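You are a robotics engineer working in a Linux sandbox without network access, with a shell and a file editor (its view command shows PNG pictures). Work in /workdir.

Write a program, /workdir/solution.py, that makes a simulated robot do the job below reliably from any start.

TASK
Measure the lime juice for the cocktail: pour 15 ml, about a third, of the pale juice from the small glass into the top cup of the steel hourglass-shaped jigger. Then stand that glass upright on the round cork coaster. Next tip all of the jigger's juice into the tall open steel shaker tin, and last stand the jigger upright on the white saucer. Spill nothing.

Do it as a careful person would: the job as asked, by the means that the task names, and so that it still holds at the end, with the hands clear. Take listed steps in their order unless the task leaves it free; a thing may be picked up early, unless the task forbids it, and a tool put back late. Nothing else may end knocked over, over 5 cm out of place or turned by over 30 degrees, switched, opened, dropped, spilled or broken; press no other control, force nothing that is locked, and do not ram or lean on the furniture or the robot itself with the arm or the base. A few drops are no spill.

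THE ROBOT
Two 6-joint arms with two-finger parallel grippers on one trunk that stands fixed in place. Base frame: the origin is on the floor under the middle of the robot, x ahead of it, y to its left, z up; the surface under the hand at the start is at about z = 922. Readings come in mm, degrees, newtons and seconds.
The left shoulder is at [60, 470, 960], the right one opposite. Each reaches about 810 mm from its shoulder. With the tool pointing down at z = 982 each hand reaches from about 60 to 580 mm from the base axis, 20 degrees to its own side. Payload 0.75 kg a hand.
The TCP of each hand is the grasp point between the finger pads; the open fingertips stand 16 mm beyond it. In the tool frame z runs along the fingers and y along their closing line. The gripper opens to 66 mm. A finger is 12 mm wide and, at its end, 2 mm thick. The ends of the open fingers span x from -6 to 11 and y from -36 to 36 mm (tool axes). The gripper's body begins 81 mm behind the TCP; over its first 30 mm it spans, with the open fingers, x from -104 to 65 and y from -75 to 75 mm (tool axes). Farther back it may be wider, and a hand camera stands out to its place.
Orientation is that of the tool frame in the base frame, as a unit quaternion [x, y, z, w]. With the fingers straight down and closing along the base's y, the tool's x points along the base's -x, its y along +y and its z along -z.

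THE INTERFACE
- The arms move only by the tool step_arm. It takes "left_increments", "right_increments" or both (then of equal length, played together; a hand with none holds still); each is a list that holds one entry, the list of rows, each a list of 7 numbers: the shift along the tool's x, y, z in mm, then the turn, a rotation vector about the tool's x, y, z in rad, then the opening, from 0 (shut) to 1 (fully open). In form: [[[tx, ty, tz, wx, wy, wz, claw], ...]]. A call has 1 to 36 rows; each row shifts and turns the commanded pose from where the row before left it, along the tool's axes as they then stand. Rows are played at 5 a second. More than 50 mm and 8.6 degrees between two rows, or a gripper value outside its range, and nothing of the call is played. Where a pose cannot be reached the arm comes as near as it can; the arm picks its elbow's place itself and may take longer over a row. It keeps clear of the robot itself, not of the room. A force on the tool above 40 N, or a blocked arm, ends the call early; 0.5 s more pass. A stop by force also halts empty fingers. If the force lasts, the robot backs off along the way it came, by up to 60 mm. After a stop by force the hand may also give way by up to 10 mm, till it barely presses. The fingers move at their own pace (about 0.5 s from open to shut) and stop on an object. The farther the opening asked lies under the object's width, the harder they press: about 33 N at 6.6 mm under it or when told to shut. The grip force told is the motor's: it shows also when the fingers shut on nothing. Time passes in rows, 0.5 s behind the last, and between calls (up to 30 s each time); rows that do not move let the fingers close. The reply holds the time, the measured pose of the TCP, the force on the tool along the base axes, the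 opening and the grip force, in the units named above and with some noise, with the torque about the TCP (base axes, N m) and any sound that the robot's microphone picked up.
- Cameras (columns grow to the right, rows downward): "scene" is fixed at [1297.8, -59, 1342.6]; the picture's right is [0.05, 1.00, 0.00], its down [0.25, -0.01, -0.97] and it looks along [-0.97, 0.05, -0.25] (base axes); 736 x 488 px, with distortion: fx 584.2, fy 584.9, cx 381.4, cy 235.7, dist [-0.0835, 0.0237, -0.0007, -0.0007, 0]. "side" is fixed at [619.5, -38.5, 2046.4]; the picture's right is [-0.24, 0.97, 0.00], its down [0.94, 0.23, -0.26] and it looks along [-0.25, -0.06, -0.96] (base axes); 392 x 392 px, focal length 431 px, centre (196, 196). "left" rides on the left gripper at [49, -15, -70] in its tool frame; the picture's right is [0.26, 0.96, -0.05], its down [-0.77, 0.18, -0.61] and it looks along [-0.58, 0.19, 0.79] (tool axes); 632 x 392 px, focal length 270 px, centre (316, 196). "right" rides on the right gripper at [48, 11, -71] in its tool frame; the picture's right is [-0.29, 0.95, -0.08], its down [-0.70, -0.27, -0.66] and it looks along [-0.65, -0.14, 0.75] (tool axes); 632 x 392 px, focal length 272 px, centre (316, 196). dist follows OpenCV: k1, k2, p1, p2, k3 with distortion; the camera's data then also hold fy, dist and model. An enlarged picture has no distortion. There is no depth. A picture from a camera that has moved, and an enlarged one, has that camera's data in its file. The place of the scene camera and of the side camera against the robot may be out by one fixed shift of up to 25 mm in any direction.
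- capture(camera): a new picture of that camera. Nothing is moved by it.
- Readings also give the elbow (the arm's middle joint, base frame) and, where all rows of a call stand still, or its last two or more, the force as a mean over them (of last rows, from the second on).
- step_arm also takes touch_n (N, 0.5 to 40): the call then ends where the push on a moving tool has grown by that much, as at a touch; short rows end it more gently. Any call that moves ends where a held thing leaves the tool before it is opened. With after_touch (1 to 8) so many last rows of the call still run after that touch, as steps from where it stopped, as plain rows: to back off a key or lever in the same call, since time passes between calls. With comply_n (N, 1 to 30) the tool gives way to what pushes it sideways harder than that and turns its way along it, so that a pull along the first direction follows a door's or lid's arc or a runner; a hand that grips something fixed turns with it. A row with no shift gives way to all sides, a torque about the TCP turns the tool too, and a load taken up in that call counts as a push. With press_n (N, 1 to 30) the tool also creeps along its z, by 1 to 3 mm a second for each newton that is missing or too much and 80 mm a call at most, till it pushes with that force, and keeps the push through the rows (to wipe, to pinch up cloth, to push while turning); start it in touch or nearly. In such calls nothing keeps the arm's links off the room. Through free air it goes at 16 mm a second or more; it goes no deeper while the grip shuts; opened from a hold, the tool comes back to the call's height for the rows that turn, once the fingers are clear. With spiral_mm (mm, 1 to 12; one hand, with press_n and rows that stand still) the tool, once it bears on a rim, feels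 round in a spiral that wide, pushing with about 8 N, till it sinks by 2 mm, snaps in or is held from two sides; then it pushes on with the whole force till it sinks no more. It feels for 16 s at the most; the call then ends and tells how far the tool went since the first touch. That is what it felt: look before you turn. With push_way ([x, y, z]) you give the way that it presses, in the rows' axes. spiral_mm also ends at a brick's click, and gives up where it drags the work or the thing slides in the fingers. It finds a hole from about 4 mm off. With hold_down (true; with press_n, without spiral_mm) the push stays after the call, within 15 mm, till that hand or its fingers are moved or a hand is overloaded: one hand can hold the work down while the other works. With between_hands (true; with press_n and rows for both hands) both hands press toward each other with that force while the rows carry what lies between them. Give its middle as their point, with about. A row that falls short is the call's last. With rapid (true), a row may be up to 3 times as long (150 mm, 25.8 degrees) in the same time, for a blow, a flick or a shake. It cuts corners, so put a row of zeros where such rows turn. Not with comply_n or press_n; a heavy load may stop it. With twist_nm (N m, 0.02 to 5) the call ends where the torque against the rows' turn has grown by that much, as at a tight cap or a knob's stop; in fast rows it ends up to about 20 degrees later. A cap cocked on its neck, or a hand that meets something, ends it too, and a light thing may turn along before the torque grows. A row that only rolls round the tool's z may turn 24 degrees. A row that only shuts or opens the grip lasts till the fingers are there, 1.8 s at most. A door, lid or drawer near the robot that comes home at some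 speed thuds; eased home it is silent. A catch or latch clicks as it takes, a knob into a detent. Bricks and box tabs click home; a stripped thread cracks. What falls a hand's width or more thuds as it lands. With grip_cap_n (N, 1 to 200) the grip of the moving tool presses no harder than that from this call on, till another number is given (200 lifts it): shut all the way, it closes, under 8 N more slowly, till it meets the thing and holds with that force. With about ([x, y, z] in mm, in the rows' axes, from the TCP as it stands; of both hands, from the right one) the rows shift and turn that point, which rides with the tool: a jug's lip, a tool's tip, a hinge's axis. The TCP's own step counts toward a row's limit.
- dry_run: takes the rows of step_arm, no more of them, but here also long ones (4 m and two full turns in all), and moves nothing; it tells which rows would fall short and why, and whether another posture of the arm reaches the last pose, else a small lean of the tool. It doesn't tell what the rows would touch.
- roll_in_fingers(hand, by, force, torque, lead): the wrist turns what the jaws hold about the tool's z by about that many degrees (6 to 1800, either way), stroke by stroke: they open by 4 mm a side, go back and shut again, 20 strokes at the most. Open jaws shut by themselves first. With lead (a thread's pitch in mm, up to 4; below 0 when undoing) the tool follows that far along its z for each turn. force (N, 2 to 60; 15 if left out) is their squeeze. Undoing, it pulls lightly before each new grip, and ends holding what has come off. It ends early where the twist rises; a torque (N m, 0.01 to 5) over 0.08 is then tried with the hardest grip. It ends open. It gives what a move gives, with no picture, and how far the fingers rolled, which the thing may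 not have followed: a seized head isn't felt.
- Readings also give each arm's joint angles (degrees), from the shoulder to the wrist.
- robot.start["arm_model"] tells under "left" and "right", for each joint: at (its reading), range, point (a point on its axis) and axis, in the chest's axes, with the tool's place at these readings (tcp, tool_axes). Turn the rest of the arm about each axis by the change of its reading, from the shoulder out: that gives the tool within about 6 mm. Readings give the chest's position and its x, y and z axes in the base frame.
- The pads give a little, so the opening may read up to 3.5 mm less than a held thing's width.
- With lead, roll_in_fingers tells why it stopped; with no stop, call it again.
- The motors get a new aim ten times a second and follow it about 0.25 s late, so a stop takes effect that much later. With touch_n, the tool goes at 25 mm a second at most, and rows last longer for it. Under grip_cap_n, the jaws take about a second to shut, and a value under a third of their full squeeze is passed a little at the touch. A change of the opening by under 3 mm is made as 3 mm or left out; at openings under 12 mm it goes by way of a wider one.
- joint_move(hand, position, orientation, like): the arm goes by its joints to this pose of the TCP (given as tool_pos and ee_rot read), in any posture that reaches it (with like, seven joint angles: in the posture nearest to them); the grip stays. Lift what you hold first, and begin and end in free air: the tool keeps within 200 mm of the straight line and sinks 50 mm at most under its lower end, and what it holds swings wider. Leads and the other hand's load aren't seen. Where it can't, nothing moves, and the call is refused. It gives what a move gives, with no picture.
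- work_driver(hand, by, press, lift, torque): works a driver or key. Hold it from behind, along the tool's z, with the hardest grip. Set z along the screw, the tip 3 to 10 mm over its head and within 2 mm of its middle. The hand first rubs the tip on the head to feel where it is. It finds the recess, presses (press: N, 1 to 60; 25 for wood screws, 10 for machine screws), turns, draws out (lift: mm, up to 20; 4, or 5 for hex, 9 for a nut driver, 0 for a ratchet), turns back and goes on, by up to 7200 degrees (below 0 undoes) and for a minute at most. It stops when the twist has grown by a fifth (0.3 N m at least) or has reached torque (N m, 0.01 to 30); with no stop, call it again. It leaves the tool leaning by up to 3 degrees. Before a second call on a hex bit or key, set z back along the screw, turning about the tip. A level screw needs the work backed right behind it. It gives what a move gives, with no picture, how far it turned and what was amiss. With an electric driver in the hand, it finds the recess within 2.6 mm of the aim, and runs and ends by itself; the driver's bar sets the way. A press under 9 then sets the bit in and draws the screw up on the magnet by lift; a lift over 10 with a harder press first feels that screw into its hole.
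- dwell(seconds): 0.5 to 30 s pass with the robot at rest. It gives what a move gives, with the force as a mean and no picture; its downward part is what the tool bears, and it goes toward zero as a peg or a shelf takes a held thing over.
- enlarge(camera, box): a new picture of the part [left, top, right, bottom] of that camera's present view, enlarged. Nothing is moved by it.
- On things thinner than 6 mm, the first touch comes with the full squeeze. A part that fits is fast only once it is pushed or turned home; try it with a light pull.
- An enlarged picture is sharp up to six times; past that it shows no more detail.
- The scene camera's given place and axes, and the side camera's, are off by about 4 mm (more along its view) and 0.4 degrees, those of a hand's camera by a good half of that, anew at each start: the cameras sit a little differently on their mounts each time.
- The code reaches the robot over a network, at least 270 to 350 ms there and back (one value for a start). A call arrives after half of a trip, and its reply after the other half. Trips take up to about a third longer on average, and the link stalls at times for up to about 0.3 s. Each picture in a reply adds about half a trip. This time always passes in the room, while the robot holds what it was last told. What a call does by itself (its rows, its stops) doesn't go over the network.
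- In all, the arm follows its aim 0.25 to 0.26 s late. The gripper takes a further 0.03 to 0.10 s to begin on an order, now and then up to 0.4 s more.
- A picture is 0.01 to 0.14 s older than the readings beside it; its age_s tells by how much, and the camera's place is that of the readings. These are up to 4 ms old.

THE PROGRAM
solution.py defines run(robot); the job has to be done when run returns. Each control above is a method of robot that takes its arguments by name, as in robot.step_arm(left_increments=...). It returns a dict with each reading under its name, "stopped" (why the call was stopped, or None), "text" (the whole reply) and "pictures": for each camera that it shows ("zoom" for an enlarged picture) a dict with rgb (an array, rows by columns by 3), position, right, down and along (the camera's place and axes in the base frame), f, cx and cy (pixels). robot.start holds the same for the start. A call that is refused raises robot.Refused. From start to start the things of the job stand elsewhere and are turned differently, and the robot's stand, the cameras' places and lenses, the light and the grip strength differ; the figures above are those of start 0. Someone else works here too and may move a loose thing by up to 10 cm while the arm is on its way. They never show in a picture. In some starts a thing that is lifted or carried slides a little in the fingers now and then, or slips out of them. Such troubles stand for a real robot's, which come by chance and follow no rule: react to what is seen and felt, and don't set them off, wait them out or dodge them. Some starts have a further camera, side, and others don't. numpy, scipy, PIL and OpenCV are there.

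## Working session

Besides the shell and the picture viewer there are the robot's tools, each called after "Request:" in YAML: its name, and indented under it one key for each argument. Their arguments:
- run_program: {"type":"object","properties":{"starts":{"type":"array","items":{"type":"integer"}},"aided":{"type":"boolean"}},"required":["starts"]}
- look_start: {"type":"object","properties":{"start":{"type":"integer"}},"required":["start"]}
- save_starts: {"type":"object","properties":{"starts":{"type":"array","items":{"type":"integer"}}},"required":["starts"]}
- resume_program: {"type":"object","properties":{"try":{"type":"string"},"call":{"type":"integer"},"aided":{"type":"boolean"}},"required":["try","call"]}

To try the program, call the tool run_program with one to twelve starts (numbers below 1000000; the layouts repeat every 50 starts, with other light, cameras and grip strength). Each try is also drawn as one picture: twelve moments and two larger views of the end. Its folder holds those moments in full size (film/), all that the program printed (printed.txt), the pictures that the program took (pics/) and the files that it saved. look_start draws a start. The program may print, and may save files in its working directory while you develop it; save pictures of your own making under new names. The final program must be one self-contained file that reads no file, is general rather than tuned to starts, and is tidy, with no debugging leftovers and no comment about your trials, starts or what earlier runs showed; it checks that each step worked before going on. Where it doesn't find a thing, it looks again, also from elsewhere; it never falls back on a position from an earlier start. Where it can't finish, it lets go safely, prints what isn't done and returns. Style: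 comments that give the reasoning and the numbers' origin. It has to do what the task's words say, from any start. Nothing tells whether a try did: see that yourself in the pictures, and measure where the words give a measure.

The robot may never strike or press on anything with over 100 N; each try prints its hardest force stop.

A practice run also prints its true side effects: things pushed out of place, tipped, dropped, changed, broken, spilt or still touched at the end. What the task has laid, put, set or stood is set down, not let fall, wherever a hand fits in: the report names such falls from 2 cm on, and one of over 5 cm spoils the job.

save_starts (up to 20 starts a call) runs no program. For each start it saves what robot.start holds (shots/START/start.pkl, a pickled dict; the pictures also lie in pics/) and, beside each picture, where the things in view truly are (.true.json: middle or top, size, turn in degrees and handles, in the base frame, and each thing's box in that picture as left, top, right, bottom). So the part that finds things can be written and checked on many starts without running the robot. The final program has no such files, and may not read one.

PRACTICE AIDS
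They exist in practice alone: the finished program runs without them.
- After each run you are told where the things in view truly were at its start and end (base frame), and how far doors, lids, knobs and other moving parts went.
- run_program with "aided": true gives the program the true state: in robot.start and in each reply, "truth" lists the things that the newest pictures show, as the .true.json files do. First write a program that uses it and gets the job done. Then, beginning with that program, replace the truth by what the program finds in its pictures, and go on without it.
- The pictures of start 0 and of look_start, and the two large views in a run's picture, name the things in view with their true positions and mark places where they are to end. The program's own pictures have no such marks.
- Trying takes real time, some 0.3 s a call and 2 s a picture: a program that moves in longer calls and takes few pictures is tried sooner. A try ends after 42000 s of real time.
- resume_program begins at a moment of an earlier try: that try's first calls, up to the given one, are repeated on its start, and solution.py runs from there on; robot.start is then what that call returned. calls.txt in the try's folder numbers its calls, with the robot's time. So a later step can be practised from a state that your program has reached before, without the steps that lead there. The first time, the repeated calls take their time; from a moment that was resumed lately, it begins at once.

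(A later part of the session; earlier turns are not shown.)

View /workdir/pics/sheet0.jpg

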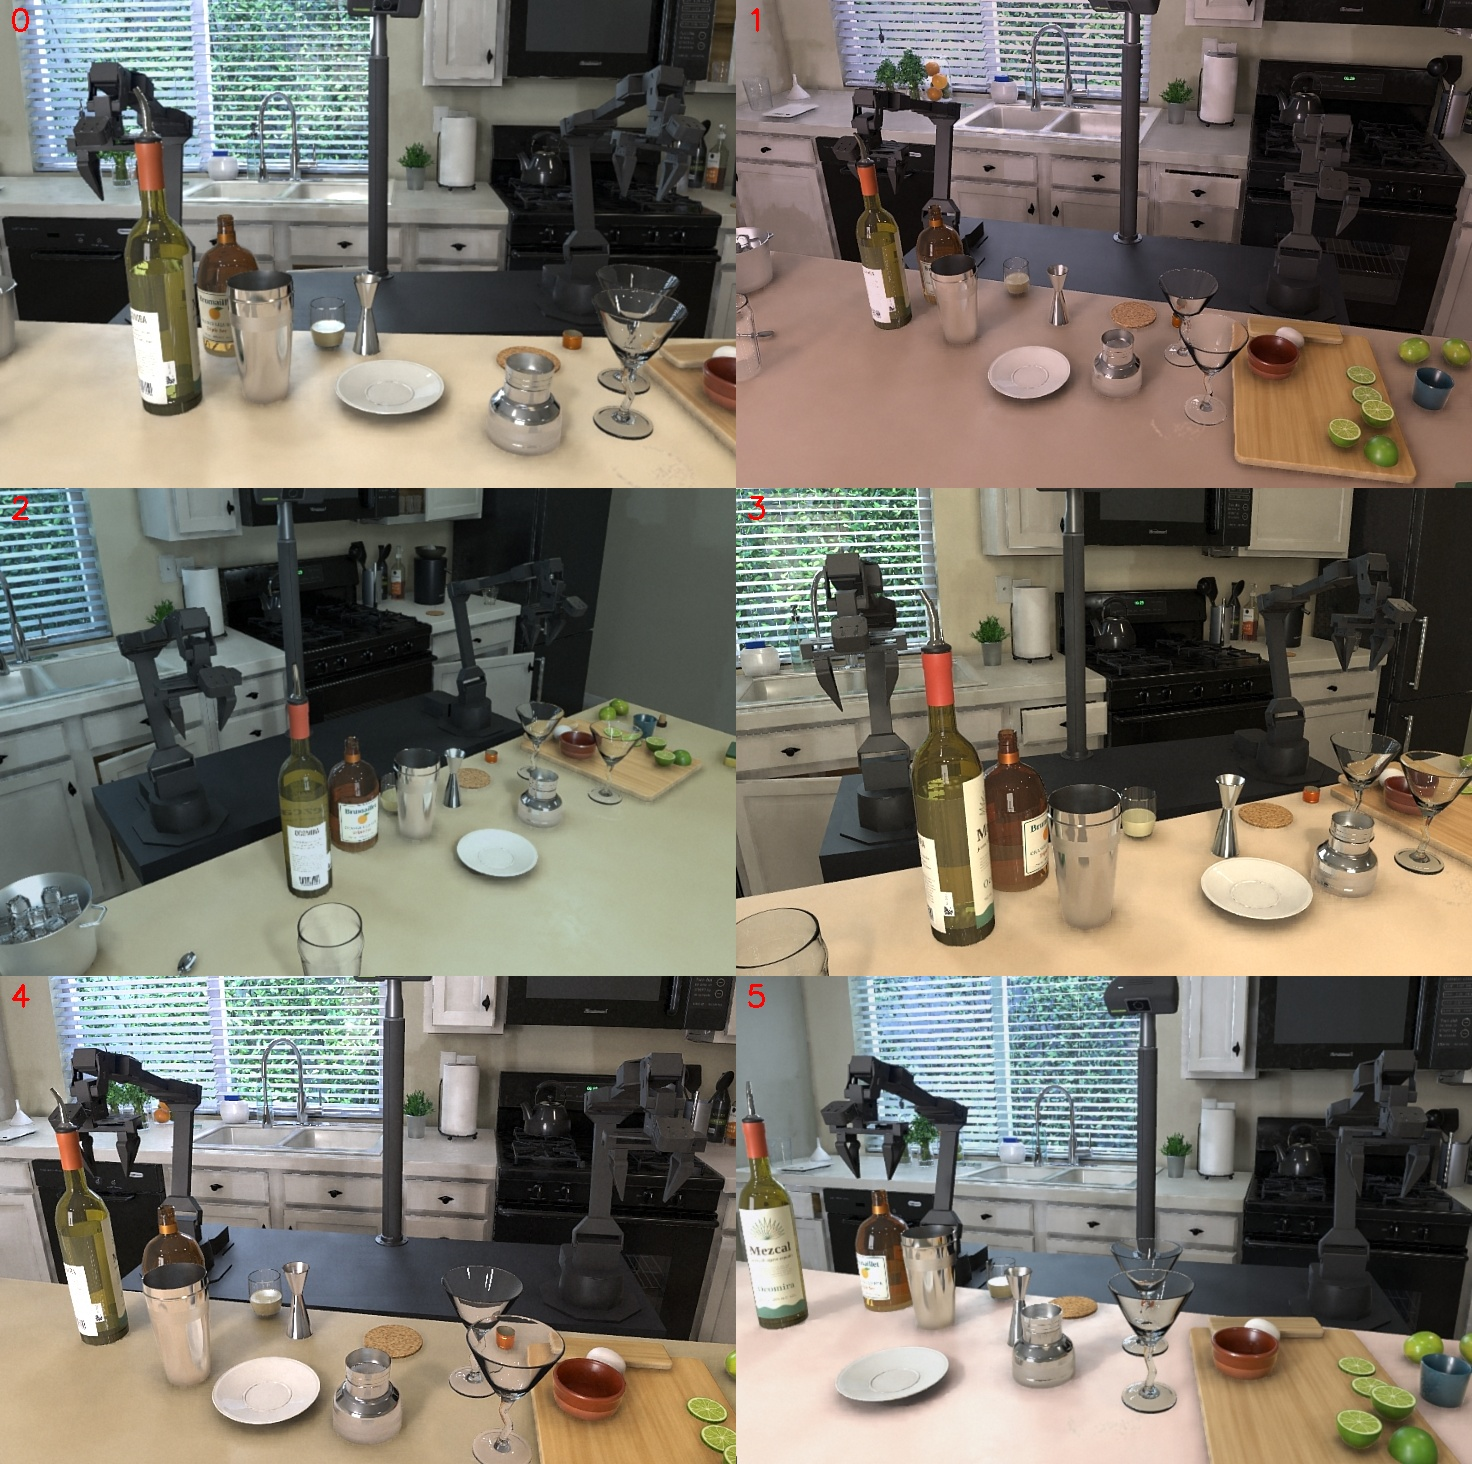

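```bash
cd /workdir; cat > tab2.py <<'E'
import json,pickle,os,numpy as np,cv2
ims=[cv2.putText(cv2.imread(f'shots/{s}/pics/000_side.png'),str(s),(10,30),0,1,(0,0,255),2) for s in [0,3,5,9,19,20,24,27,32,33,34,37]]
cv2.imwrite('pics/sides.jpg',np.vstack([np.hstack(ims[i:i+4]) for i in (0,4,8)]))
g=[cv2.putText(cv2.imread(f'shots/{s}/pics/000_scene.png'),str(s),(10,30),0,1,(0,0,255),2) for s in [9,19,24,34]]
cv2.imwrite(f'pics/odd.jpg',np.vstack([np.hstack(g[i:i+2]) for i in (0,2)]))
import collections
names=collections.defaultdict(list)
for s in range(40):
    f=f'shots/{s}/pics/000_scene.true.json'
    st=pickle.load(open(f'shots/{s}/start.pkl','rb'))
    if s<6: print(s,st['left_tool_pos'],st['right_tool_pos'],st['pictures']['side']['position'],st['pictures']['side']['f'])
    if abs(st['right_tool_pos'][0]-300)>3 or abs(st['right_tool_pos'][1]+470)>3 or abs(st['right_tool_pos'][2]-1157)>3 or abs(st['left_tool_pos'][2]-1157)>3: print('odd start',s,st['left_tool_pos'],st['right_tool_pos'],st['arm_model']['right']['point'][1])
    if os.path.exists(f):
        for t in json.load(open(f))['things']: names[t['name']].append((t.get('centre',t.get('top')),t['size']))
for n,v in names.items():
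    c=np.array([a for a,b in v]); print(n,len(v),c.min(0),c.max(0),v[0][1])
E
python3 tab2.py; pip list 2>/dev/null | head -60; which gcc g++ cc clang
```

```text
0 [300.2, 470.5, 1157.8] [300.5, -469.9, 1157.7] [ 619.5  -38.5 2046.4] 430.9
1 [299.9, 469.8, 1157.2] [300.4, -470.0, 1157.3] [ 646.   -84.1 2001.1] 318.0
2 [300.5, 470.4, 1157.0] [300.5, -469.8, 1157.6] [ 481.    87.3 2063.8] 509.9
3 [300.0, 470.3, 1158.0] [300.4, -470.5, 1157.7] [ 482.6  -45.6 2083.6] 502.3
4 [300.2, 469.5, 1157.5] [299.9, -470.2, 1157.8] [ 611.4  -64.  2027.9] 315.9
5 [299.9, 470.2, 1157.6] [300.6, -469.5, 1157.9] [  43.4  -91.1 1993. ] 312.2
lime juice glass 35 [ 297. -306.  946.] [529. 127. 965.] [59.0, 58.0, 72.0]
jigger 35 [ 298. -249.  971.] [523. 208. 990.] [46.0, 46.0, 122.0]
coaster 37 [336. -65. 916.] [491. 367. 935.] [78.0, 78.0]
shaker tin 35 [ 405. -351.  993.] [ 661.  183. 1012.] [87.0, 87.0, 166.0]
salt saucer 35 [ 533. -231.  916.] [749. 145. 936.] [70.0, 70.0]
garnish board 33 [296. 282. 934.] [503. 588. 952.] [184.0, 57.0, 15.0]
egg 31 [349. 262. 946.] [509. 582. 965.] [43.0, 43.0, 57.0]
mezcal bottle 25 [ 463. -549. 1085.] [ 645. -288. 1104.] [80.0, 79.0, 350.0]
orange liqueur bottle 26 [ 349. -497. 1019.] [ 492. -217. 1038.] [100.0, 97.0, 218.0]
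bottle pourer 26 [ 463. -549. 1283.] [ 645. -246. 1302.] [32.0, 32.0, 85.0]
terracotta dish 28 [423. 270. 946.] [577. 557. 965.] [94.0, 92.0, 39.0]
lime wheel 36 [412. 373. 928.] [634. 620. 947.] [52.0, 52.0, 4.0]
lime 25 [325. 492. 934.] [506. 717. 952.] [59.0, 48.0, 46.0]
cutting board 18 [469. 340. 918.] [615. 525. 937.] [270.0, 366.0, 16.0]
martini glass 29 [432. 210. 993.] [ 557.  526. 1012.] [110.0, 110.0, 165.0]
bottle cap 18 [322. 245. 922.] [484. 475. 941.] [32.0, 31.0, 24.0]
salt cup 5 [454. 484. 942.] [623. 618. 952.] [62.0, 60.0, 50.0]
bottle stopper 2 [560. 579. 933.] [631. 610. 934.] [30.0, 30.0, 33.0]
ice cube 78 [ 315. -750.  977.] [ 585. -474. 1018.] [25.0, 25.0, 24.0]
lime half 1 [535. 439. 957.] [535. 439. 957.] [52.0, 52.0, 29.0]
ice bucket 2 [ 422. -663.  967.] [ 497. -606.  970.] [158.0, 200.0, 110.0]which: no gcc in (/usr/local/sbin:/usr/local/bin:/usr/sbin:/usr/bin:/sbin:/bin)
which: no g++ in (/usr/local/sbin:/usr/local/bin:/usr/sbin:/usr/bin:/sbin:/bin)
which: no cc in (/usr/local/sbin:/usr/local/bin:/usr/sbin:/usr/bin:/sbin:/bin)
which: no clang in (/usr/local/sbin:/usr/local/bin:/usr/sbin:/usr/bin:/sbin:/bin)
```

View /workdir/pics/sides.jpg

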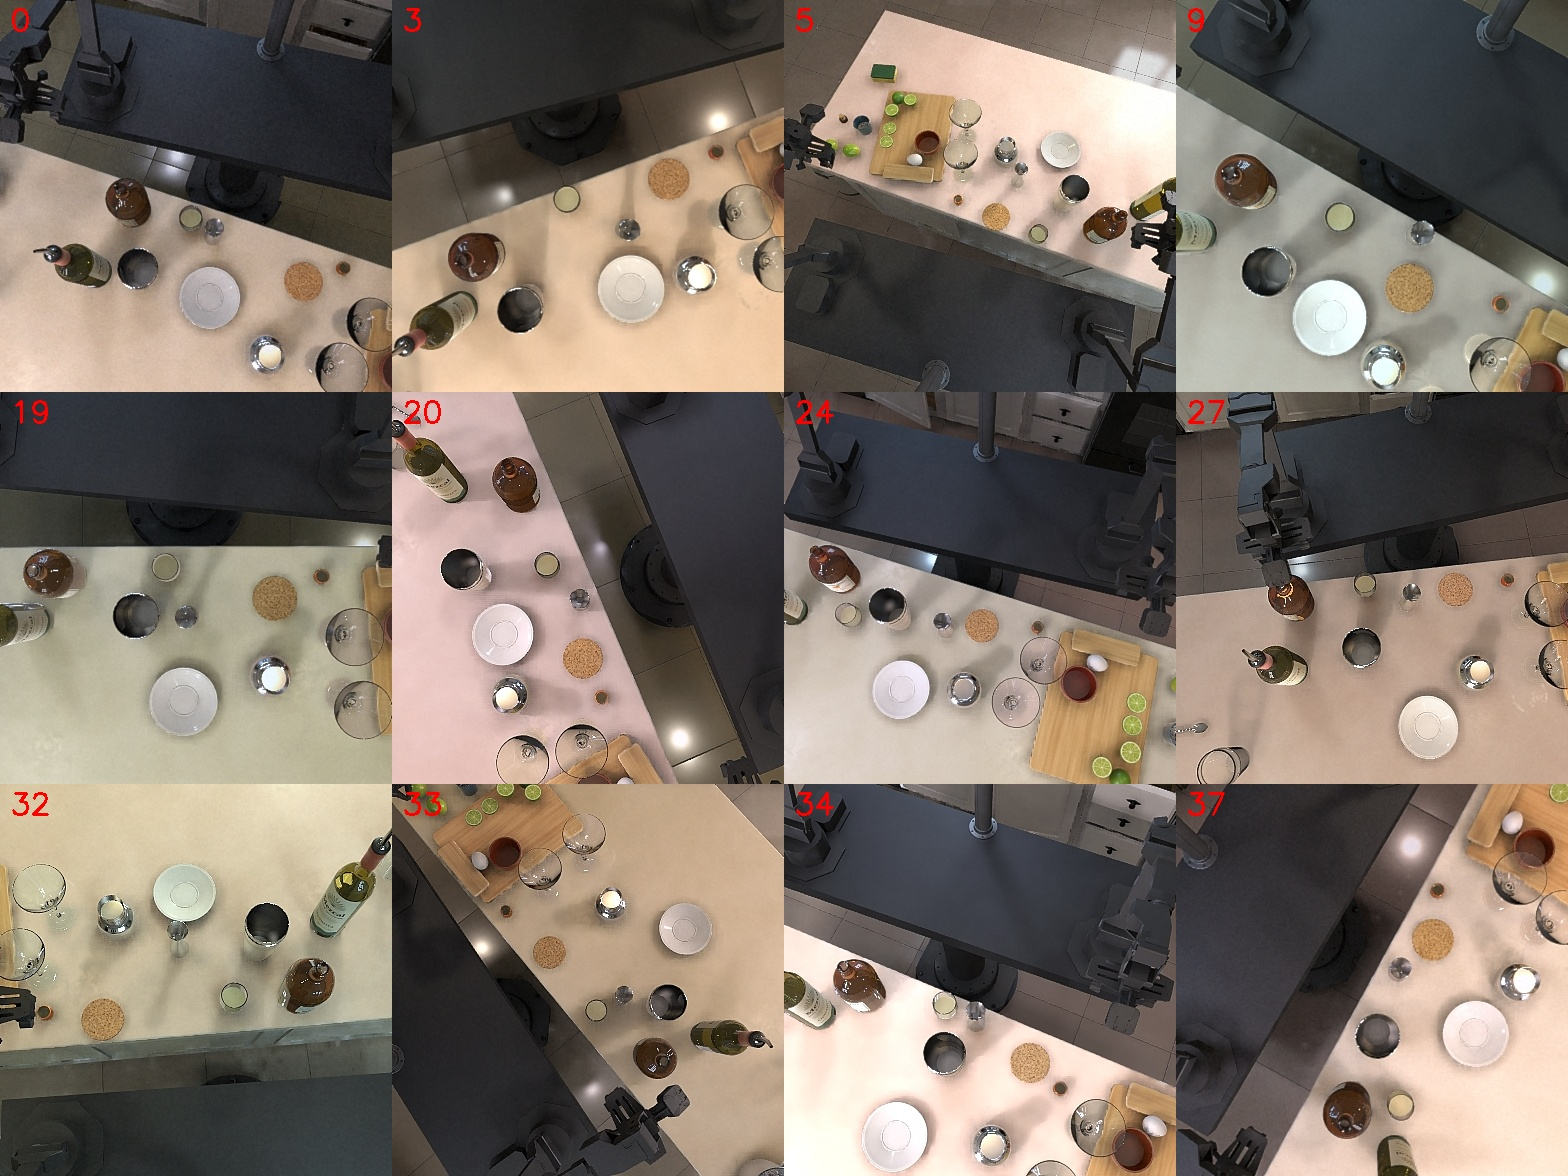

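View /workdir/pics/odd.jpg

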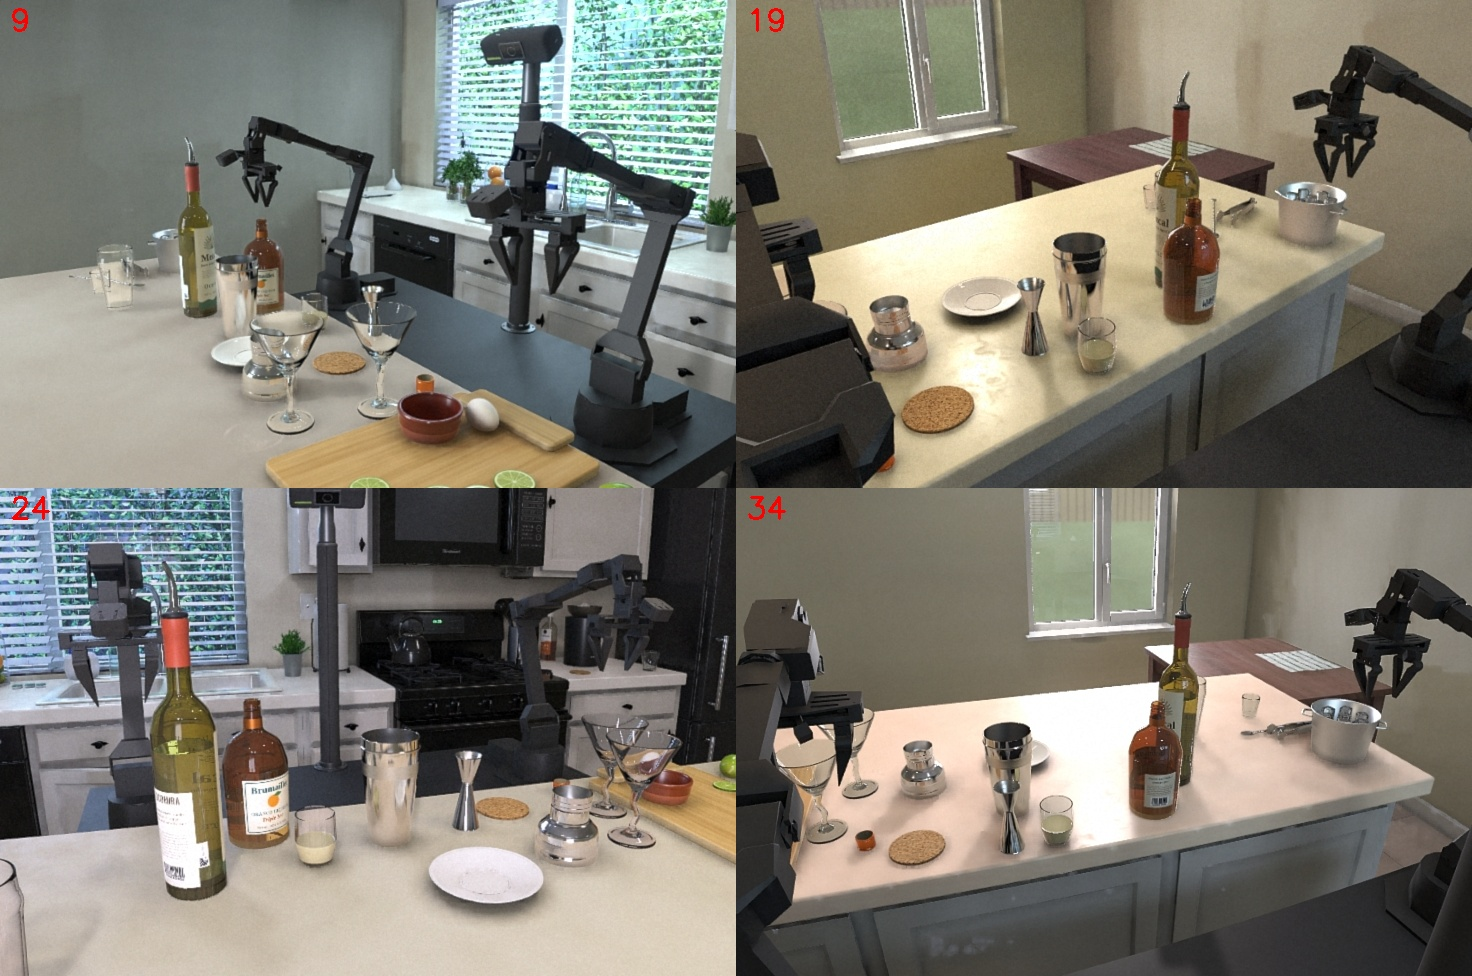

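```bash
cd /workdir; cat > solution.py <<'E'
import numpy as np, time, os, sys
def proj(p,P):
    d=np.array(P,float)-p['position']; z=d@p['along']
    return p['cx']+p['f']*(d@p['right'])/z, p['cy']+p['f']*(d@p['down'])/z, z
def run(robot):
    st=robot.start
    print(st.keys())
    print(st['truth'])
    T=st['truth']
    if isinstance(T,dict): T=T['things']
    T={t['name']:t for t in T}
    for cam in ['scene','side']:
        p=st['pictures'][cam]
        for n,s in [('lime juice glass',70),('jigger',80),('shaker tin',110),('salt saucer',100)]:
            u,v,z=proj(p,T[n].get('centre',T[n].get('top')))
            h=s*p['f']/z
            t=time.time()
            r=robot.enlarge(camera=cam,box=[int(u-h),int(v-h),int(u+h),int(v+h)])
            z=r['pictures']['zoom']
            print(cam,n,[int(u-h),int(v-h),int(u+h),int(v+h)],time.time()-t,r.get('time'),z['rgb'].shape,{k:v for k,v in z.items() if k!='rgb'})
    print(r.keys(), r['text'])
    t=time.time()
    r=robot.step_arm(left_increments=[[[0,0,-10,0,0,0,1]]*5])
    print(time.time()-t,r.keys(),r['pictures'].keys(),r['text'])
    for i in range(3):
        t=time.time()
        r=robot.step_arm(left_increments=[[[0,0,0,0,0,0,1]]*2])
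        print(time.time()-t,r['time'],r['left_tool_pos'])
    for i in range(6):
        r=robot.step_arm(left_increments=[[[0,1,0,0,0,0,1]]])
        print(r['time'],r['left_tool_pos'],r['left_joint angles'])
    for i in range(6):
        r=robot.step_arm(left_increments=[[[0,0,0,0,0,0.005,1]]])
        print(r['time'],r['left_tool_pos'],r['left_joint angles'])
    for i in range(6):
        r=robot.step_arm(left_increments=[[[0,0,1,0,0,0,1]]])
        print(r['time'],r['left_tool_pos'],r['left_joint angles'])
    r=robot.dry_run(left_increments=[[[-500,0,0,0,0,0,1]]])
    print(r)
    r=robot.enlarge(camera='side',box=[0,0,392,392]); print(r['pictures']['zoom']['rgb'].shape)
    r=robot.enlarge(camera='scene',box=[0,0,736,488]); print(r['pictures']['zoom']['rgb'].shape)
    r=robot.enlarge(camera='left',box=[0,0,632,392]); print(r['pictures']['zoom']['rgb'].shape)
    r=robot.enlarge(camera='left',box=[400,100,632,200]); print(r['pictures']['zoom']['rgb'].shape,{k:v for k,v in r['pictures']['zoom'].items() if k!='rgb'})
E
```

```text
(no output)
```

Request:
run_program:
  starts: [4]
  aided: true

```text
start 4: the program crashed; ended at 2 s after 4 calls; force stops 0; side effects: none; picture: runs/004_start4/film.png
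truly, at the start (base frame, mm): lime juice glass middle [360.0, -156.0, 955.0], turned -156.0 degrees; jigger middle [418.0, -80.0, 980.0], turned 130.0 degrees; coaster top [424.0, 80.0, 925.0], turned 117.0 degrees; shaker tin middle [562.0, -212.0, 1002.0], turned 83.0 degrees; salt saucer top [598.0, -76.0, 925.0], turned 99.0 degrees; bottle pourer middle [481.0, -406.0, 1292.0], turned -128.0 degrees; mezcal bottle middle [481.0, -406.0, 1094.0], turned -128.0 degrees; garnish board middle [442.0, 414.0, 942.0], turned 90.0 degrees; orange liqueur bottle middle [434.0, -285.0, 1028.0], turned 129.0 degrees; egg middle [492.0, 398.0, 955.0], turned -47.0 degrees; lime middle [447.0, 618.0, 942.0], turned 119.0 degrees; bottle cap middle [412.0, 257.0, 931.0], turned 102.0 degrees; lime wheel middle [562.0, 521.0, 937.0], turned 113.0 degrees; terracotta dish middle [560.0, 359.0, 955.0], turned 88.0 degrees; martini glass middle [516.0, 210.0, 1002.0], turned 54.0 degrees; salt cup middle [575.0, 618.0, 944.0], turned 57.0 degrees
truly, at the end (base frame, mm): lime juice glass middle [360.0, -156.0, 955.0], turned -156.0 degrees; jigger middle [418.0, -80.0, 980.0], turned 130.0 degrees; coaster top [424.0, 80.0, 925.0], turned 117.0 degrees; shaker tin middle [562.0, -212.0, 1002.0], turned 83.0 degrees; salt saucer top [598.0, -76.0, 925.0], turned 99.0 degrees; bottle pourer middle [481.0, -406.0, 1292.0], turned -128.0 degrees; mezcal bottle middle [481.0, -406.0, 1094.0], turned -128.0 degrees; garnish board middle [442.0, 414.0, 942.0], turned 90.0 degrees; orange liqueur bottle middle [434.0, -285.0, 1028.0], turned 129.0 degrees; egg middle [492.0, 398.0, 955.0], turned -47.0 degrees; lime middle [447.0, 618.0, 942.0], turned 119.0 degrees; bottle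 cap middle [412.0, 257.0, 931.0], turned 102.0 degrees; lime wheel middle [562.0, 521.0, 937.0], turned 113.0 degrees; terracotta dish middle [560.0, 359.0, 955.0], turned 88.0 degrees; martini glass middle [516.0, 210.0, 1002.0], turned 54.0 degrees; salt cup middle [575.0, 618.0, 944.0], turned 57.0 degrees
', 'centre': [492.0, 398.0, 955.0], 'size': [43.0, 43.0, 57.0], 'yaw': -47.0, 'tilt': 101, 'foot_top_z': [925.0, 985.0]}, {'name': 'lime', 'centre': [447.0, 618.0, 942.0], 'size': [59.0, 48.0, 46.0], 'yaw': 119.0, 'tilt': 0, 'foot_top_z': [919.0, 966.0]}, {'name': 'bottle cap', 'centre': [412.0, 257.0, 931.0], 'size': [32.0, 31.0, 24.0], 'yaw': 102.0, 'tilt': 180, 'foot_top_z': [919.0, 943.0]}, {'name': 'lime wheel', 'centre': [562.0, 521.0, 937.0], 'size': [52.0, 52.0, 4.0], 'yaw': 113.0, 'tilt': 0, 'foot_top_z': [935.0, 939.0]}, {'name': 'terracotta dish', 'centre': [560.0, 359.0, 955.0], 'size': [94.0, 92.0, 39.0], 'yaw': 88.0, 'tilt': 0, 'foot_top_z': [935.0, 974.0]}, {'name': 'martini glass', 'centre': [516.0, 210.0, 1002.0], 'size': [110.0, 110.0, 165.0], 'yaw': 54.0, 'tilt': 0, 'foot_top_z': [919.0, 1085.0]}, {'name': 'salt cup', 'centre': [575.0, 618.0, 944.0], 'size': [62.0, 60.0, 50.0], 'yaw': 57.0, 'tilt': 0, 'foot_top_z': [919.0, 969.0]}]
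scene lime juice glass [218, 279, 297, 358] 0.9867527484893799 None (486, 736, 3) {'position': array([1219.2,  180. , 1433.8]), 'right': array([-0.157 ,  0.9876,  0.    ]), 'down': array([ 0.3554,  0.0565, -0.933 ]), 'along': array([-0.9215, -0.1465, -0.3598]), 'f': 3471.4, 'cx': 1048.5, 'cy': -176.5, 'age_s': 0.111}
scene jigger [240, 276, 337, 374] 1.194124460220337 None (486, 736, 3) {'position': array([1219.2,  180. , 1433.8]), 'right': array([-0.157 ,  0.9876,  0.    ]), 'down': array([ 0.3554,  0.0565, -0.933 ]), 'along': array([-0.9215, -0.1465, -0.3598]), 'f': 2803.7, 'cx': 764.9, 'cy': -127.9, 'age_s': 0.13}
scene shaker tin [93, 276, 247, 430] 0.9298725128173828 None (486, 736, 3) {'position': array([1219.2,  180. , 1433.8]), 'right': array([-0.157 ,  0.9876,  0.    ]), 'down': array([ 0.3554,  0.0565, -0.933 ]), 'along': array([-0.9215, -0.1465, -0.3598]), 'f': 1738.6, 'cx': 986.5, 'cy': -79.6, 'age_s': 0.138}
Traceback (most recent call last):
  File "solution.py", line 18, in run
    r=robot.enlarge(camera=cam,box=[int(u-h),int(v-h),int(u+h),int(v+h)])
Refused: 495 is not a number from 0 to 488
```

```bash
cd /workdir; sed -i 's/box=\[int(u-h),int(v-h),int(u+h),int(v+h)\])/box=[max(0,int(u-h)),max(0,int(v-h)),min(int(u+h),p["rgb"].shape[1]),min(int(v+h),p["rgb"].shape[0])])/; /print(st\[.truth.\])/d' solution.py
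```

```text
(no output)
```

Request:
run_program:
  starts: [4]
  aided: true

```text
start 4: the program ran to its end; ended at 29 s after 35 calls; force stops 0; side effects: none; picture: runs/005_start4/film.png
truly, at the start (base frame, mm): lime juice glass middle [360.0, -156.0, 955.0], turned -156.0 degrees; jigger middle [418.0, -80.0, 980.0], turned 130.0 degrees; coaster top [424.0, 80.0, 925.0], turned 117.0 degrees; shaker tin middle [562.0, -212.0, 1002.0], turned 83.0 degrees; salt saucer top [598.0, -76.0, 925.0], turned 99.0 degrees; bottle pourer middle [481.0, -406.0, 1292.0], turned -128.0 degrees; mezcal bottle middle [481.0, -406.0, 1094.0], turned -128.0 degrees; garnish board middle [442.0, 414.0, 942.0], turned 90.0 degrees; orange liqueur bottle middle [434.0, -285.0, 1028.0], turned 129.0 degrees; egg middle [492.0, 398.0, 955.0], turned -47.0 degrees; lime middle [447.0, 618.0, 942.0], turned 119.0 degrees; bottle cap middle [412.0, 257.0, 931.0], turned 102.0 degrees; lime wheel middle [562.0, 521.0, 937.0], turned 113.0 degrees; terracotta dish middle [560.0, 359.0, 955.0], turned 88.0 degrees; martini glass middle [516.0, 210.0, 1002.0], turned 54.0 degrees; salt cup middle [575.0, 618.0, 944.0], turned 57.0 degrees
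truly, at the end (base frame, mm): lime juice glass middle [360.0, -156.0, 955.0], turned -156.0 degrees; jigger middle [418.0, -80.0, 980.0], turned 130.0 degrees; coaster top [424.0, 80.0, 925.0], turned 117.0 degrees; shaker tin middle [562.0, -212.0, 1002.0], turned 83.0 degrees; salt saucer top [598.0, -76.0, 925.0], turned 99.0 degrees; bottle pourer middle [481.0, -406.0, 1292.0], turned -128.0 degrees; mezcal bottle middle [481.0, -406.0, 1094.0], turned -128.0 degrees; orange liqueur bottle middle [434.0, -285.0, 1028.0], turned 129.0 degrees; garnish board middle [442.0, 414.0, 942.0], turned 90.0 degrees; egg middle [492.0, 398.0, 955.0], turned -47.0 degrees; lime middle [447.0, 618.0, 942.0], turned 119.0 degrees; bottle cap middle [412.0, 257.0, 931.0], turned 102.0 degrees; lime middle [439.0, 698.0, 942.0], turned -171.0 degrees; lime wheel middle [562.0, 521.0, 937.0], turned 113.0 degrees; terracotta dish middle [560.0, 359.0, 955.0], turned 88.0 degrees; martini glass middle [516.0, 210.0, 1002.0], turned 54.0 degrees
ere)', 'truth': [{'name': 'lime juice glass', 'centre': [360.0, -156.0, 955.0], 'size': [59.0, 58.0, 72.0], 'yaw': -156.0, 'tilt': 0, 'foot_top_z': [919.0, 991.0]}, {'name': 'jigger', 'centre': [418.0, -80.0, 980.0], 'size': [46.0, 46.0, 122.0], 'yaw': 130.0, 'tilt': 0, 'foot_top_z': [919.0, 1041.0]}, {'name': 'coaster', 'top': [424.0, 80.0, 925.0], 'size': [77.0, 77.0], 'yaw': 117.0}, {'name': 'shaker tin', 'centre': [562.0, -212.0, 1002.0], 'size': [87.0, 87.0, 166.0], 'yaw': 83.0, 'tilt': 0, 'foot_top_z': [919.0, 1085.0]}, {'name': 'salt saucer', 'top': [598.0, -76.0, 925.0], 'size': [70.0, 70.0], 'yaw': 99.0}, {'name': 'bottle pourer', 'centre': [481.0, -406.0, 1292.0], 'size': [32.0, 32.0, 85.0], 'yaw': -128.0, 'tilt': 0, 'foot_top_z':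 [1250.0, 1334.0]}, {'name': 'mezcal bottle', 'centre': [481.0, -406.0, 1094.0], 'size': [80.0, 79.0, 350.0], 'yaw': -128.0, 'tilt': 0, 'foot_top_z': [919.0, 1269.0]}, {'name': 'orange liqueur bottle', 'centre': [434.0, -285.0, 1028.0], 'size': [100.0, 97.0, 218.0], 'yaw': 129.0, 'tilt': 0, 'foot_top_z': [919.0, 1137.0]}, {'name': 'garnish board', 'centre': [442.0, 414.0, 942.0], 'size': [179.0, 59.0, 14.0], 'yaw': 90.0, 'tilt': 0, 'foot_top_z': [935.0, 949.0]}, {'name': 'egg', 'centre': [492.0, 398.0, 955.0], 'size': [43.0, 43.0, 57.0], 'yaw': -47.0, 'tilt': 101, 'foot_top_z': [925.0, 985.0]}, {'name': 'lime', 'centre': [447.0, 618.0, 942.0], 'size': [59.0, 48.0, 46.0], 'yaw': 119.0, 'tilt': 0, 'foot_top_z': [919.0, 966.0]}, {'name': 'bottle cap', 'centre': [412.0, 257.0, 931.0], 'size': [32.0, 31.0, 24.0], 'yaw': 102.0, 'tilt': 180, 'foot_top_z': [919.0, 943.0]}, {'name': 'lime wheel', 'centre': [562.0, 521.0, 937.0], 'size': [52.0, 52.0, 4.0], 'yaw': 113.0, 'tilt': 0, 'foot_top_z': [935.0, 939.0]}, {'name': 'terracotta dish', 'centre': [560.0, 359.0, 955.0], 'size': [94.0, 92.0, 39.0], 'yaw': 88.0, 'tilt': 0, 'foot_top_z': [935.0, 974.0]}, {'name': 'martini glass', 'centre': [516.0, 210.0, 1002.0], 'size': [110.0, 110.0, 165.0], 'yaw': 54.0, 'tilt': 0, 'foot_top_z': [919.0, 1085.0]}, {'name': 'salt cup', 'centre': [575.0, 618.0, 944.0], 'size': [62.0, 60.0, 50.0], 'yaw': 57.0, 'tilt': 0, 'foot_top_z': [919.0, 969.0]}], 'pictures': {}}
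(392, 392, 3)
(486, 736, 3)
(392, 632, 3)
(392, 632, 3) {'position': array([ 252.7,  463.2, 1273.2]), 'right': array([-0.1568,  0.9872,  0.0258]), 'down': array([0.7718, 0.1062, 0.627 ]), 'along': array([ 0.6162,  0.1183, -0.7786]), 'f': 744.3, 'cx': -228.8, 'cy': 321.3, 'age_s': 0.128}
```

```bash
cd /workdir/runs/005_start4; ls . pics film | head -70 | tr '\n' ' '; cut -c1-420 printed.txt | tail -n +6; cat calls.txt | cut -c1-100 | head -14
```

```text
.: calls.txt film film.png pics printed.txt solution.py  film: 00_0s.png 01_5s.png 02_5s.png 03_11s.png 04_11s.png 05_16s.png 06_16s.png 07_21s.png 08_21s.png 09_26s.png 10_26s.png 11_29s.png  pics: 000_left.json 000_left.png 000_right.json 000_right.png 000_scene.json 000_scene.png 000_side.json 000_side.png 001_zoom.json 001_zoom.png 002_zoom.json 002_zoom.png 003_zoom.json 003_zoom.png 004_zoom.json 004_zoom.png 005_zoom.json 005_zoom.png 006_zoom.json 006_zoom.png 007_zoom.json 007_zoom.png 008_zoom.json 008_zoom.png 037_zoom.json 037_zoom.png 038_zoom.json 038_zoom.png 039_zoom.json 039_zoom.png 040_zoom.json 040_zoom.png side lime juice glass [138, 190, 178, 231] 0.4919459819793701 None (392, 392, 3) {'position': array([ 611.4,  -64. , 2027.9]), 'right': array([0.1544, 0.988 , 0.    ]), 'down': array([ 0.9541, -0.1491, -0.2596]), 'along': array([-0.2565,  0.0401, -0.9657]), 'f': 3020.2, 'cx': 559.3, 'cy': 57.4, 'age_s': 0.133}
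side jigger [158, 198, 206, 246] 0.5904581546783447 None (392, 392, 3) {'position': array([ 611.4,  -64. , 2027.9]), 'right': array([0.1544, 0.988 , 0.    ]), 'down': array([ 0.9541, -0.1491, -0.2596]), 'along': array([-0.2565,  0.0401, -0.9657]), 'f': 2579.8, 'cx': 310.3, 'cy': -16.3, 'age_s': 0.118}
side shaker tin [112, 237, 182, 307] 0.5192029476165771 None (392, 392, 3) {'position': array([ 611.4,  -64. , 2027.9]), 'right': array([0.1544, 0.988 , 0.    ]), 'down': array([ 0.9541, -0.1491, -0.2596]), 'along': array([-0.2565,  0.0401, -0.9657]), 'f': 1769.0, 'cx': 470.4, 'cy': -229.6, 'age_s': 0.127}
side salt saucer [162, 247, 221, 307] 0.45936131477355957 None (392, 392, 3) {'position': array([ 611.4,  -64. , 2027.9]), 'right': array([0.1544, 0.988 , 0.    ]), 'down': array([ 0.9541, -0.1491, -0.2596]), 'along': array([-0.2565,  0.0401, -0.9657]), 'f': 2063.8, 'cx': 225.4, 'cy': -333.2, 'age_s': 0.125}
dict_keys(['stopped', 'text', '6.53 times; it has an f, cx and cy of its own', 'truth', 'pictures']) 6.53 times; it has an f, cx and cy of its own
1.2015810012817383 dict_keys(['stopped', 'text', 'time', 'left_tool_pos', 'left_ee_rot', 'left_contact_force', 'left_wrist_torque', 'left_width', 'left_grip_force', 'left_joint angles', 'left_elbow', 'right_tool_pos', 'right_ee_rot', 'right_contact_force', 'right_wrist_torque', 'right_width', 'right_grip_force', 'right_joint angles', 'right_elbow', "left joints allow a turn about the tool's z of", 'chest position', '
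left_tool_pos: [298.5, 469.7, 1206.7]
left_ee_rot: [-0.001, 1.0, 0.0, -0.004]
left_contact_force: [-8.5, 0.9, -12.9]
left_wrist_torque: [-0.05, -0.26, -0.04]
left_width: 65.9
left_grip_force: 0.1
left_joint angles: [0.1, -15.8, 0.0, 77.6, 0.0, 118.7, 0.1]
left_elbow: [36.0, 469.9, 1264.9]
right_tool_pos: [299.9, -470.2, 1157.8]
right_ee_rot: [0.002, 1.0, -0.001, -0.003]
right_contact_force: [-0.9, 1.1, -2.1]
right_wrist_torque: [-0.03, -0.33, -0.02]
right_width: 65.9
right_grip_force: 0.2
right_joint angles: [0.0, -19.4, 0.0, 91.0, -0.1, 108.8, 0.2]
right_elbow: [16.9, -469.9, 1263.1]
left joints allow a turn about the tool's z of: [170.0, -170.0]
chest position: [-0.0, -0.0, 959.9]
chest axes: [[1.0, 0.0, 0.0], [0.0, 1.0, 0.0], [0.0, 0.0, 1.0]]
1.0440402030944824 6.4 [299.1, 469.3, 1207.4]
0.7069418430328369 7.6 [299.1, 469.3, 1207.4]
0.7064907550811768 8.8 [299.1, 469.3, 1207.4]
9.8 [299.3, 469.6, 1207.2] [0.1, -15.6, 0.0, 77.3, 0.0, 118.8, 0.1]
10.8 [299.0, 470.7, 1207.7] [-0.2, -15.5, 0.0, 77.2, 0.0, 119.0, -0.2]
11.8 [299.0, 472.1, 1207.7] [-0.5, -15.5, 0.0, 77.2, 0.0, 119.0, -0.5]
12.8 [299.0, 472.2, 1207.7] [-0.5, -15.5, 0.0, 77.2, 0.0, 119.0, -0.5]
13.8 [299.1, 473.3, 1207.6] [-0.8, -15.5, 0.0, 77.2, 0.0, 119.0, -0.8]
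14.8 [298.9, 475.0, 1207.8] [-1.1, -15.5, 0.0, 77.2, 0.0, 119.0, -1.1]
15.8 [298.9, 475.0, 1207.8] [-1.2, -15.5, 0.0, 77.2, 0.0, 119.0, -1.1]
16.9 [299.4, 475.3, 1207.8] [-1.2, -15.5, 0.0, 77.2, 0.0, 118.8, -1.6]
17.9 [299.4, 475.3, 1207.8] [-1.2, -15.5, 0.0, 77.2, -0.1, 118.8, -1.9]
18.9 [299.4, 475.3, 1207.8] [-1.2, -15.5, 0.0, 77.2, -0.1, 118.8, -1.9]
19.9 [299.4, 475.3, 1207.8] [-1.2, -15.5, 0.0, 77.2, -0.1, 118.8, -2.2]
20.9 [299.4, 475.3, 1207.8] [-1.2, -15.5, 0.0, 77.2, -0.1, 118.8, -2.4]
21.9 [299.4, 475.3, 1207.8] [-1.2, -15.5, 0.0, 77.2, -0.1, 118.8, -2.4]
22.9 [299.7, 475.0, 1207.6] [-1.2, -15.5, 0.0, 77.2, -0.1, 118.8, -2.4]
23.9 [300.2, 475.2, 1206.7] [-1.2, -15.5, 0.0, 77.4, -0.1, 118.6, -2.7]
24.9 [300.5, 475.2, 1205.1] [-1.2, -15.5, 0.0, 77.8, -0.1, 118.4, -2.9]
25.9 [300.9, 475.2, 1204.1] [-1.2, -15.5, 0.0, 78.0, -0.1, 118.2, -2.9]
26.9 [301.3, 475.3, 1202.4] [-1.2, -15.5, 0.0, 78.3, -0.1, 117.9, -2.9]
{'stopped': None, 'text': 'left hand would fall short: row 1 (row 1: joint 5 at its end (1 is at the shoulder); short by 347.0 mm and 0.0 degrees; no clear posture reaches the last pose from here)', 'left hand would fall short': 'row 1 (row 1: joint 5 at its end (1 is at the shoulder); short by 347.0 mm and 0.0 degrees; no clear posture reaches the last pose from here)', 'truth': [{'name': 'lime juice glass', 'centre
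(392, 392, 3)
(486, 736, 3)
(392, 632, 3)
(392, 632, 3) {'position': array([ 252.7,  463.2, 1273.2]), 'right': array([-0.1568,  0.9872,  0.0258]), 'down': array([0.7718, 0.1062, 0.627 ]), 'along': array([ 0.6162,  0.1183, -0.7786]), 'f': 744.3, 'cx': -228.8, 'cy': 321.3, 'age_s': 0.128}
1 0.2 s enlarge
2 0.6 s enlarge
3 1.1 s enlarge
4 1.5 s enlarge
5 2.0 s enlarge
6 2.4 s enlarge
7 2.9 s enlarge
8 3.3 s enlarge
9 5.2 s step_arm
10 6.4 s step_arm
11 7.6 s step_arm
12 8.8 s step_arm
13 9.8 s step_arm
14 10.8 s step_arm
```

```bash
cd /workdir; cat > mont.py <<'E'
import sys,cv2,numpy as np
def mont(out,ims,cols=2,w=None,labels=None):
    ims=[cv2.imread(i) if isinstance(i,str) else i for i in ims]
    if w: ims=[cv2.resize(i,(w,int(i.shape[0]*w/i.shape[1])),interpolation=cv2.INTER_AREA) for i in ims]
    H=max(i.shape[0] for i in ims); W=max(i.shape[1] for i in ims)
    g=[]
    for k,i in enumerate(ims):
        c=np.zeros((H,W,3),np.uint8); c[:i.shape[0],:i.shape[1]]=i
        if labels: cv2.putText(c,str(labels[k]),(4,18),0,0.55,(0,0,255),2)
        g.append(c)
    while len(g)%cols: g.append(np.zeros_like(g[0]))
    cv2.imwrite(out,np.vstack([np.hstack(g[i:i+cols]) for i in range(0,len(g),cols)]))
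if __name__=='__main__':
    fs=sys.argv[3:]
    mont('/workdir/pics/m.jpg',fs,int(sys.argv[1]),int(sys.argv[2]) or None,[f.split('/')[-1][:-4] for f in fs])
E
python3 mont.py 2 0 runs/005_start4/pics/00[123456]_zoom.png; grep -o "dict_keys(\['[a-z', ]*\]) time" runs/005_start4/printed.txt;  grep -o "dict_keys(\[\]) time" runs/005_start4/printed.txt
```

```text
dict_keys([]) time
```

View /workdir/pics/m.jpg

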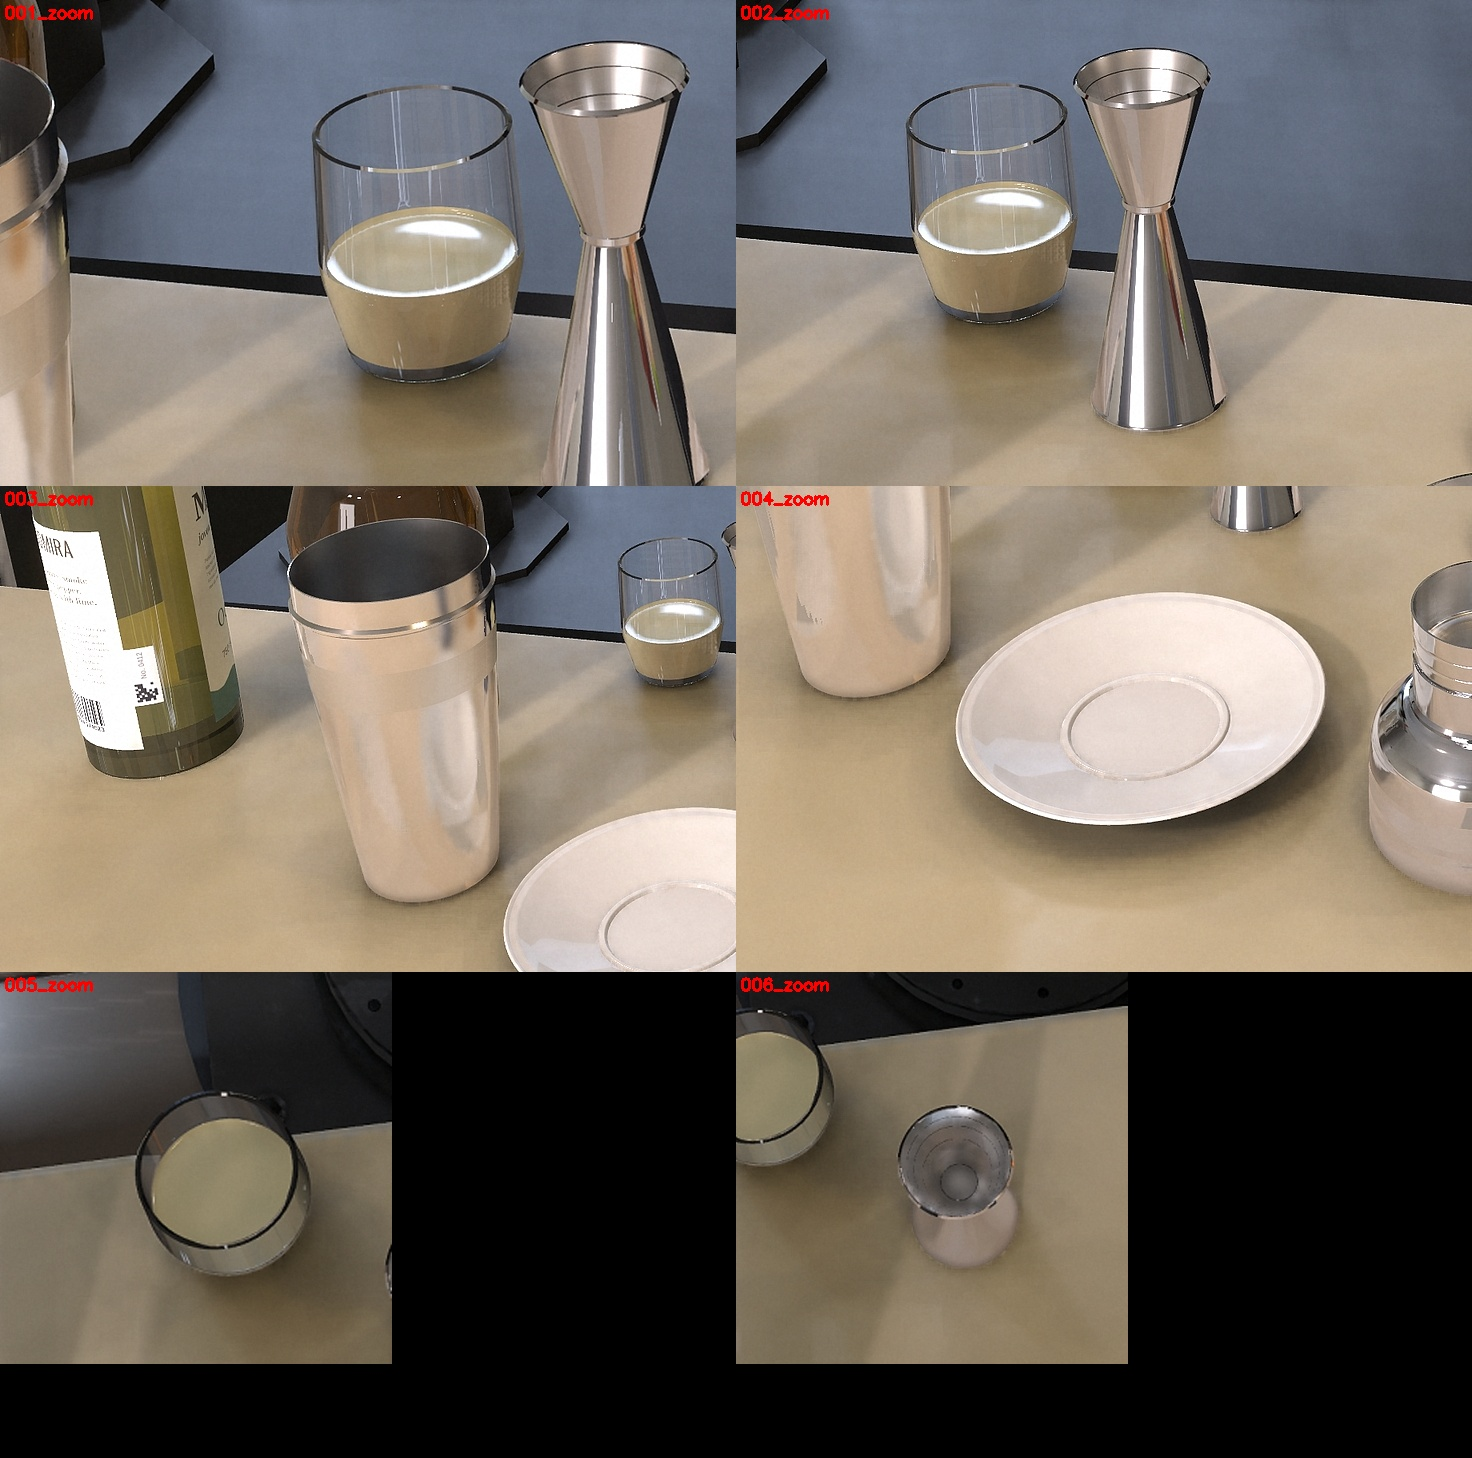

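```bash
cd /workdir; cat > util.py <<'E'
import json,cv2,numpy as np
def load(f):
    d=json.load(open(f+'.json'))
    d={k:(np.array(v,float) if isinstance(v,list) else v) for k,v in d.items()}
    d['rgb']=cv2.imread(f+'.png')[...,::-1].copy()
    return d
def proj(p,P):
    d=np.asarray(P,float)-p['position']; z=d@p['along']
    x=(d@p['right'])/z; y=(d@p['down'])/z
    if 'dist' in p:
        k1,k2,p1,p2,k3=p['dist']; r=x*x+y*y; g=1+k1*r+k2*r*r+k3*r**3
        x,y=x*g+2*p1*x*y+p2*(r+2*x*x),y*g+p1*(r+2*y*y)+2*p2*x*y
    return np.stack([p['cx']+p['f']*x,p['cy']+p.get('fy',p['f'])*y],-1)
def rect(p,base,w,z0,z1,s):
    "picture on the upright plane through the axis, s px/mm"
    v=np.array(base,float)-p['position']; v[2]=0; v/=np.linalg.norm(v); e=np.array([v[1],-v[0],0])
    X,Z=np.meshgrid(np.arange(-w,w,1/s),np.arange(z1,z0,-1/s))
    P=np.array(base)+X[...,None]*e+Z[...,None]*np.array([0,0,1.])
    uv=proj(p,P).astype(np.float32)
    im=cv2.remap(p['rgb'][...,::-1],uv[...,0],uv[...,1],cv2.INTER_CUBIC).copy()
    for x in range(-int(w)//10*10,int(w),10):
        for z in range(int(z0)//10*10,int(z1),10):
            cv2.circle(im,(int((x+w)*s),int((z1-z)*s)),2 if x and z%50 else 3,(0,0,255) if x and z%50 else (0,255,0),-1)
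    d=p['position']-np.array(base); print('elev',np.degrees(np.arctan2(d[2],np.hypot(*d[:2]))),np.hypot(*d[:2]),d[2])
    return im
E
python3 -c "
from util import *
from mont import mont
a=rect(load('runs/005_start4/pics/001_zoom'),[360,-156,919],45,-20,140,7)
b=rect(load('runs/005_start4/pics/002_zoom'),[418,-80,919],45,-20,140,7)
mont('pics/m.jpg',[a,b])
"
```

```text
elev 29.162009996394435 922.5619979166712 514.8
elev 31.431655195825908 842.3309563348602 514.8
```

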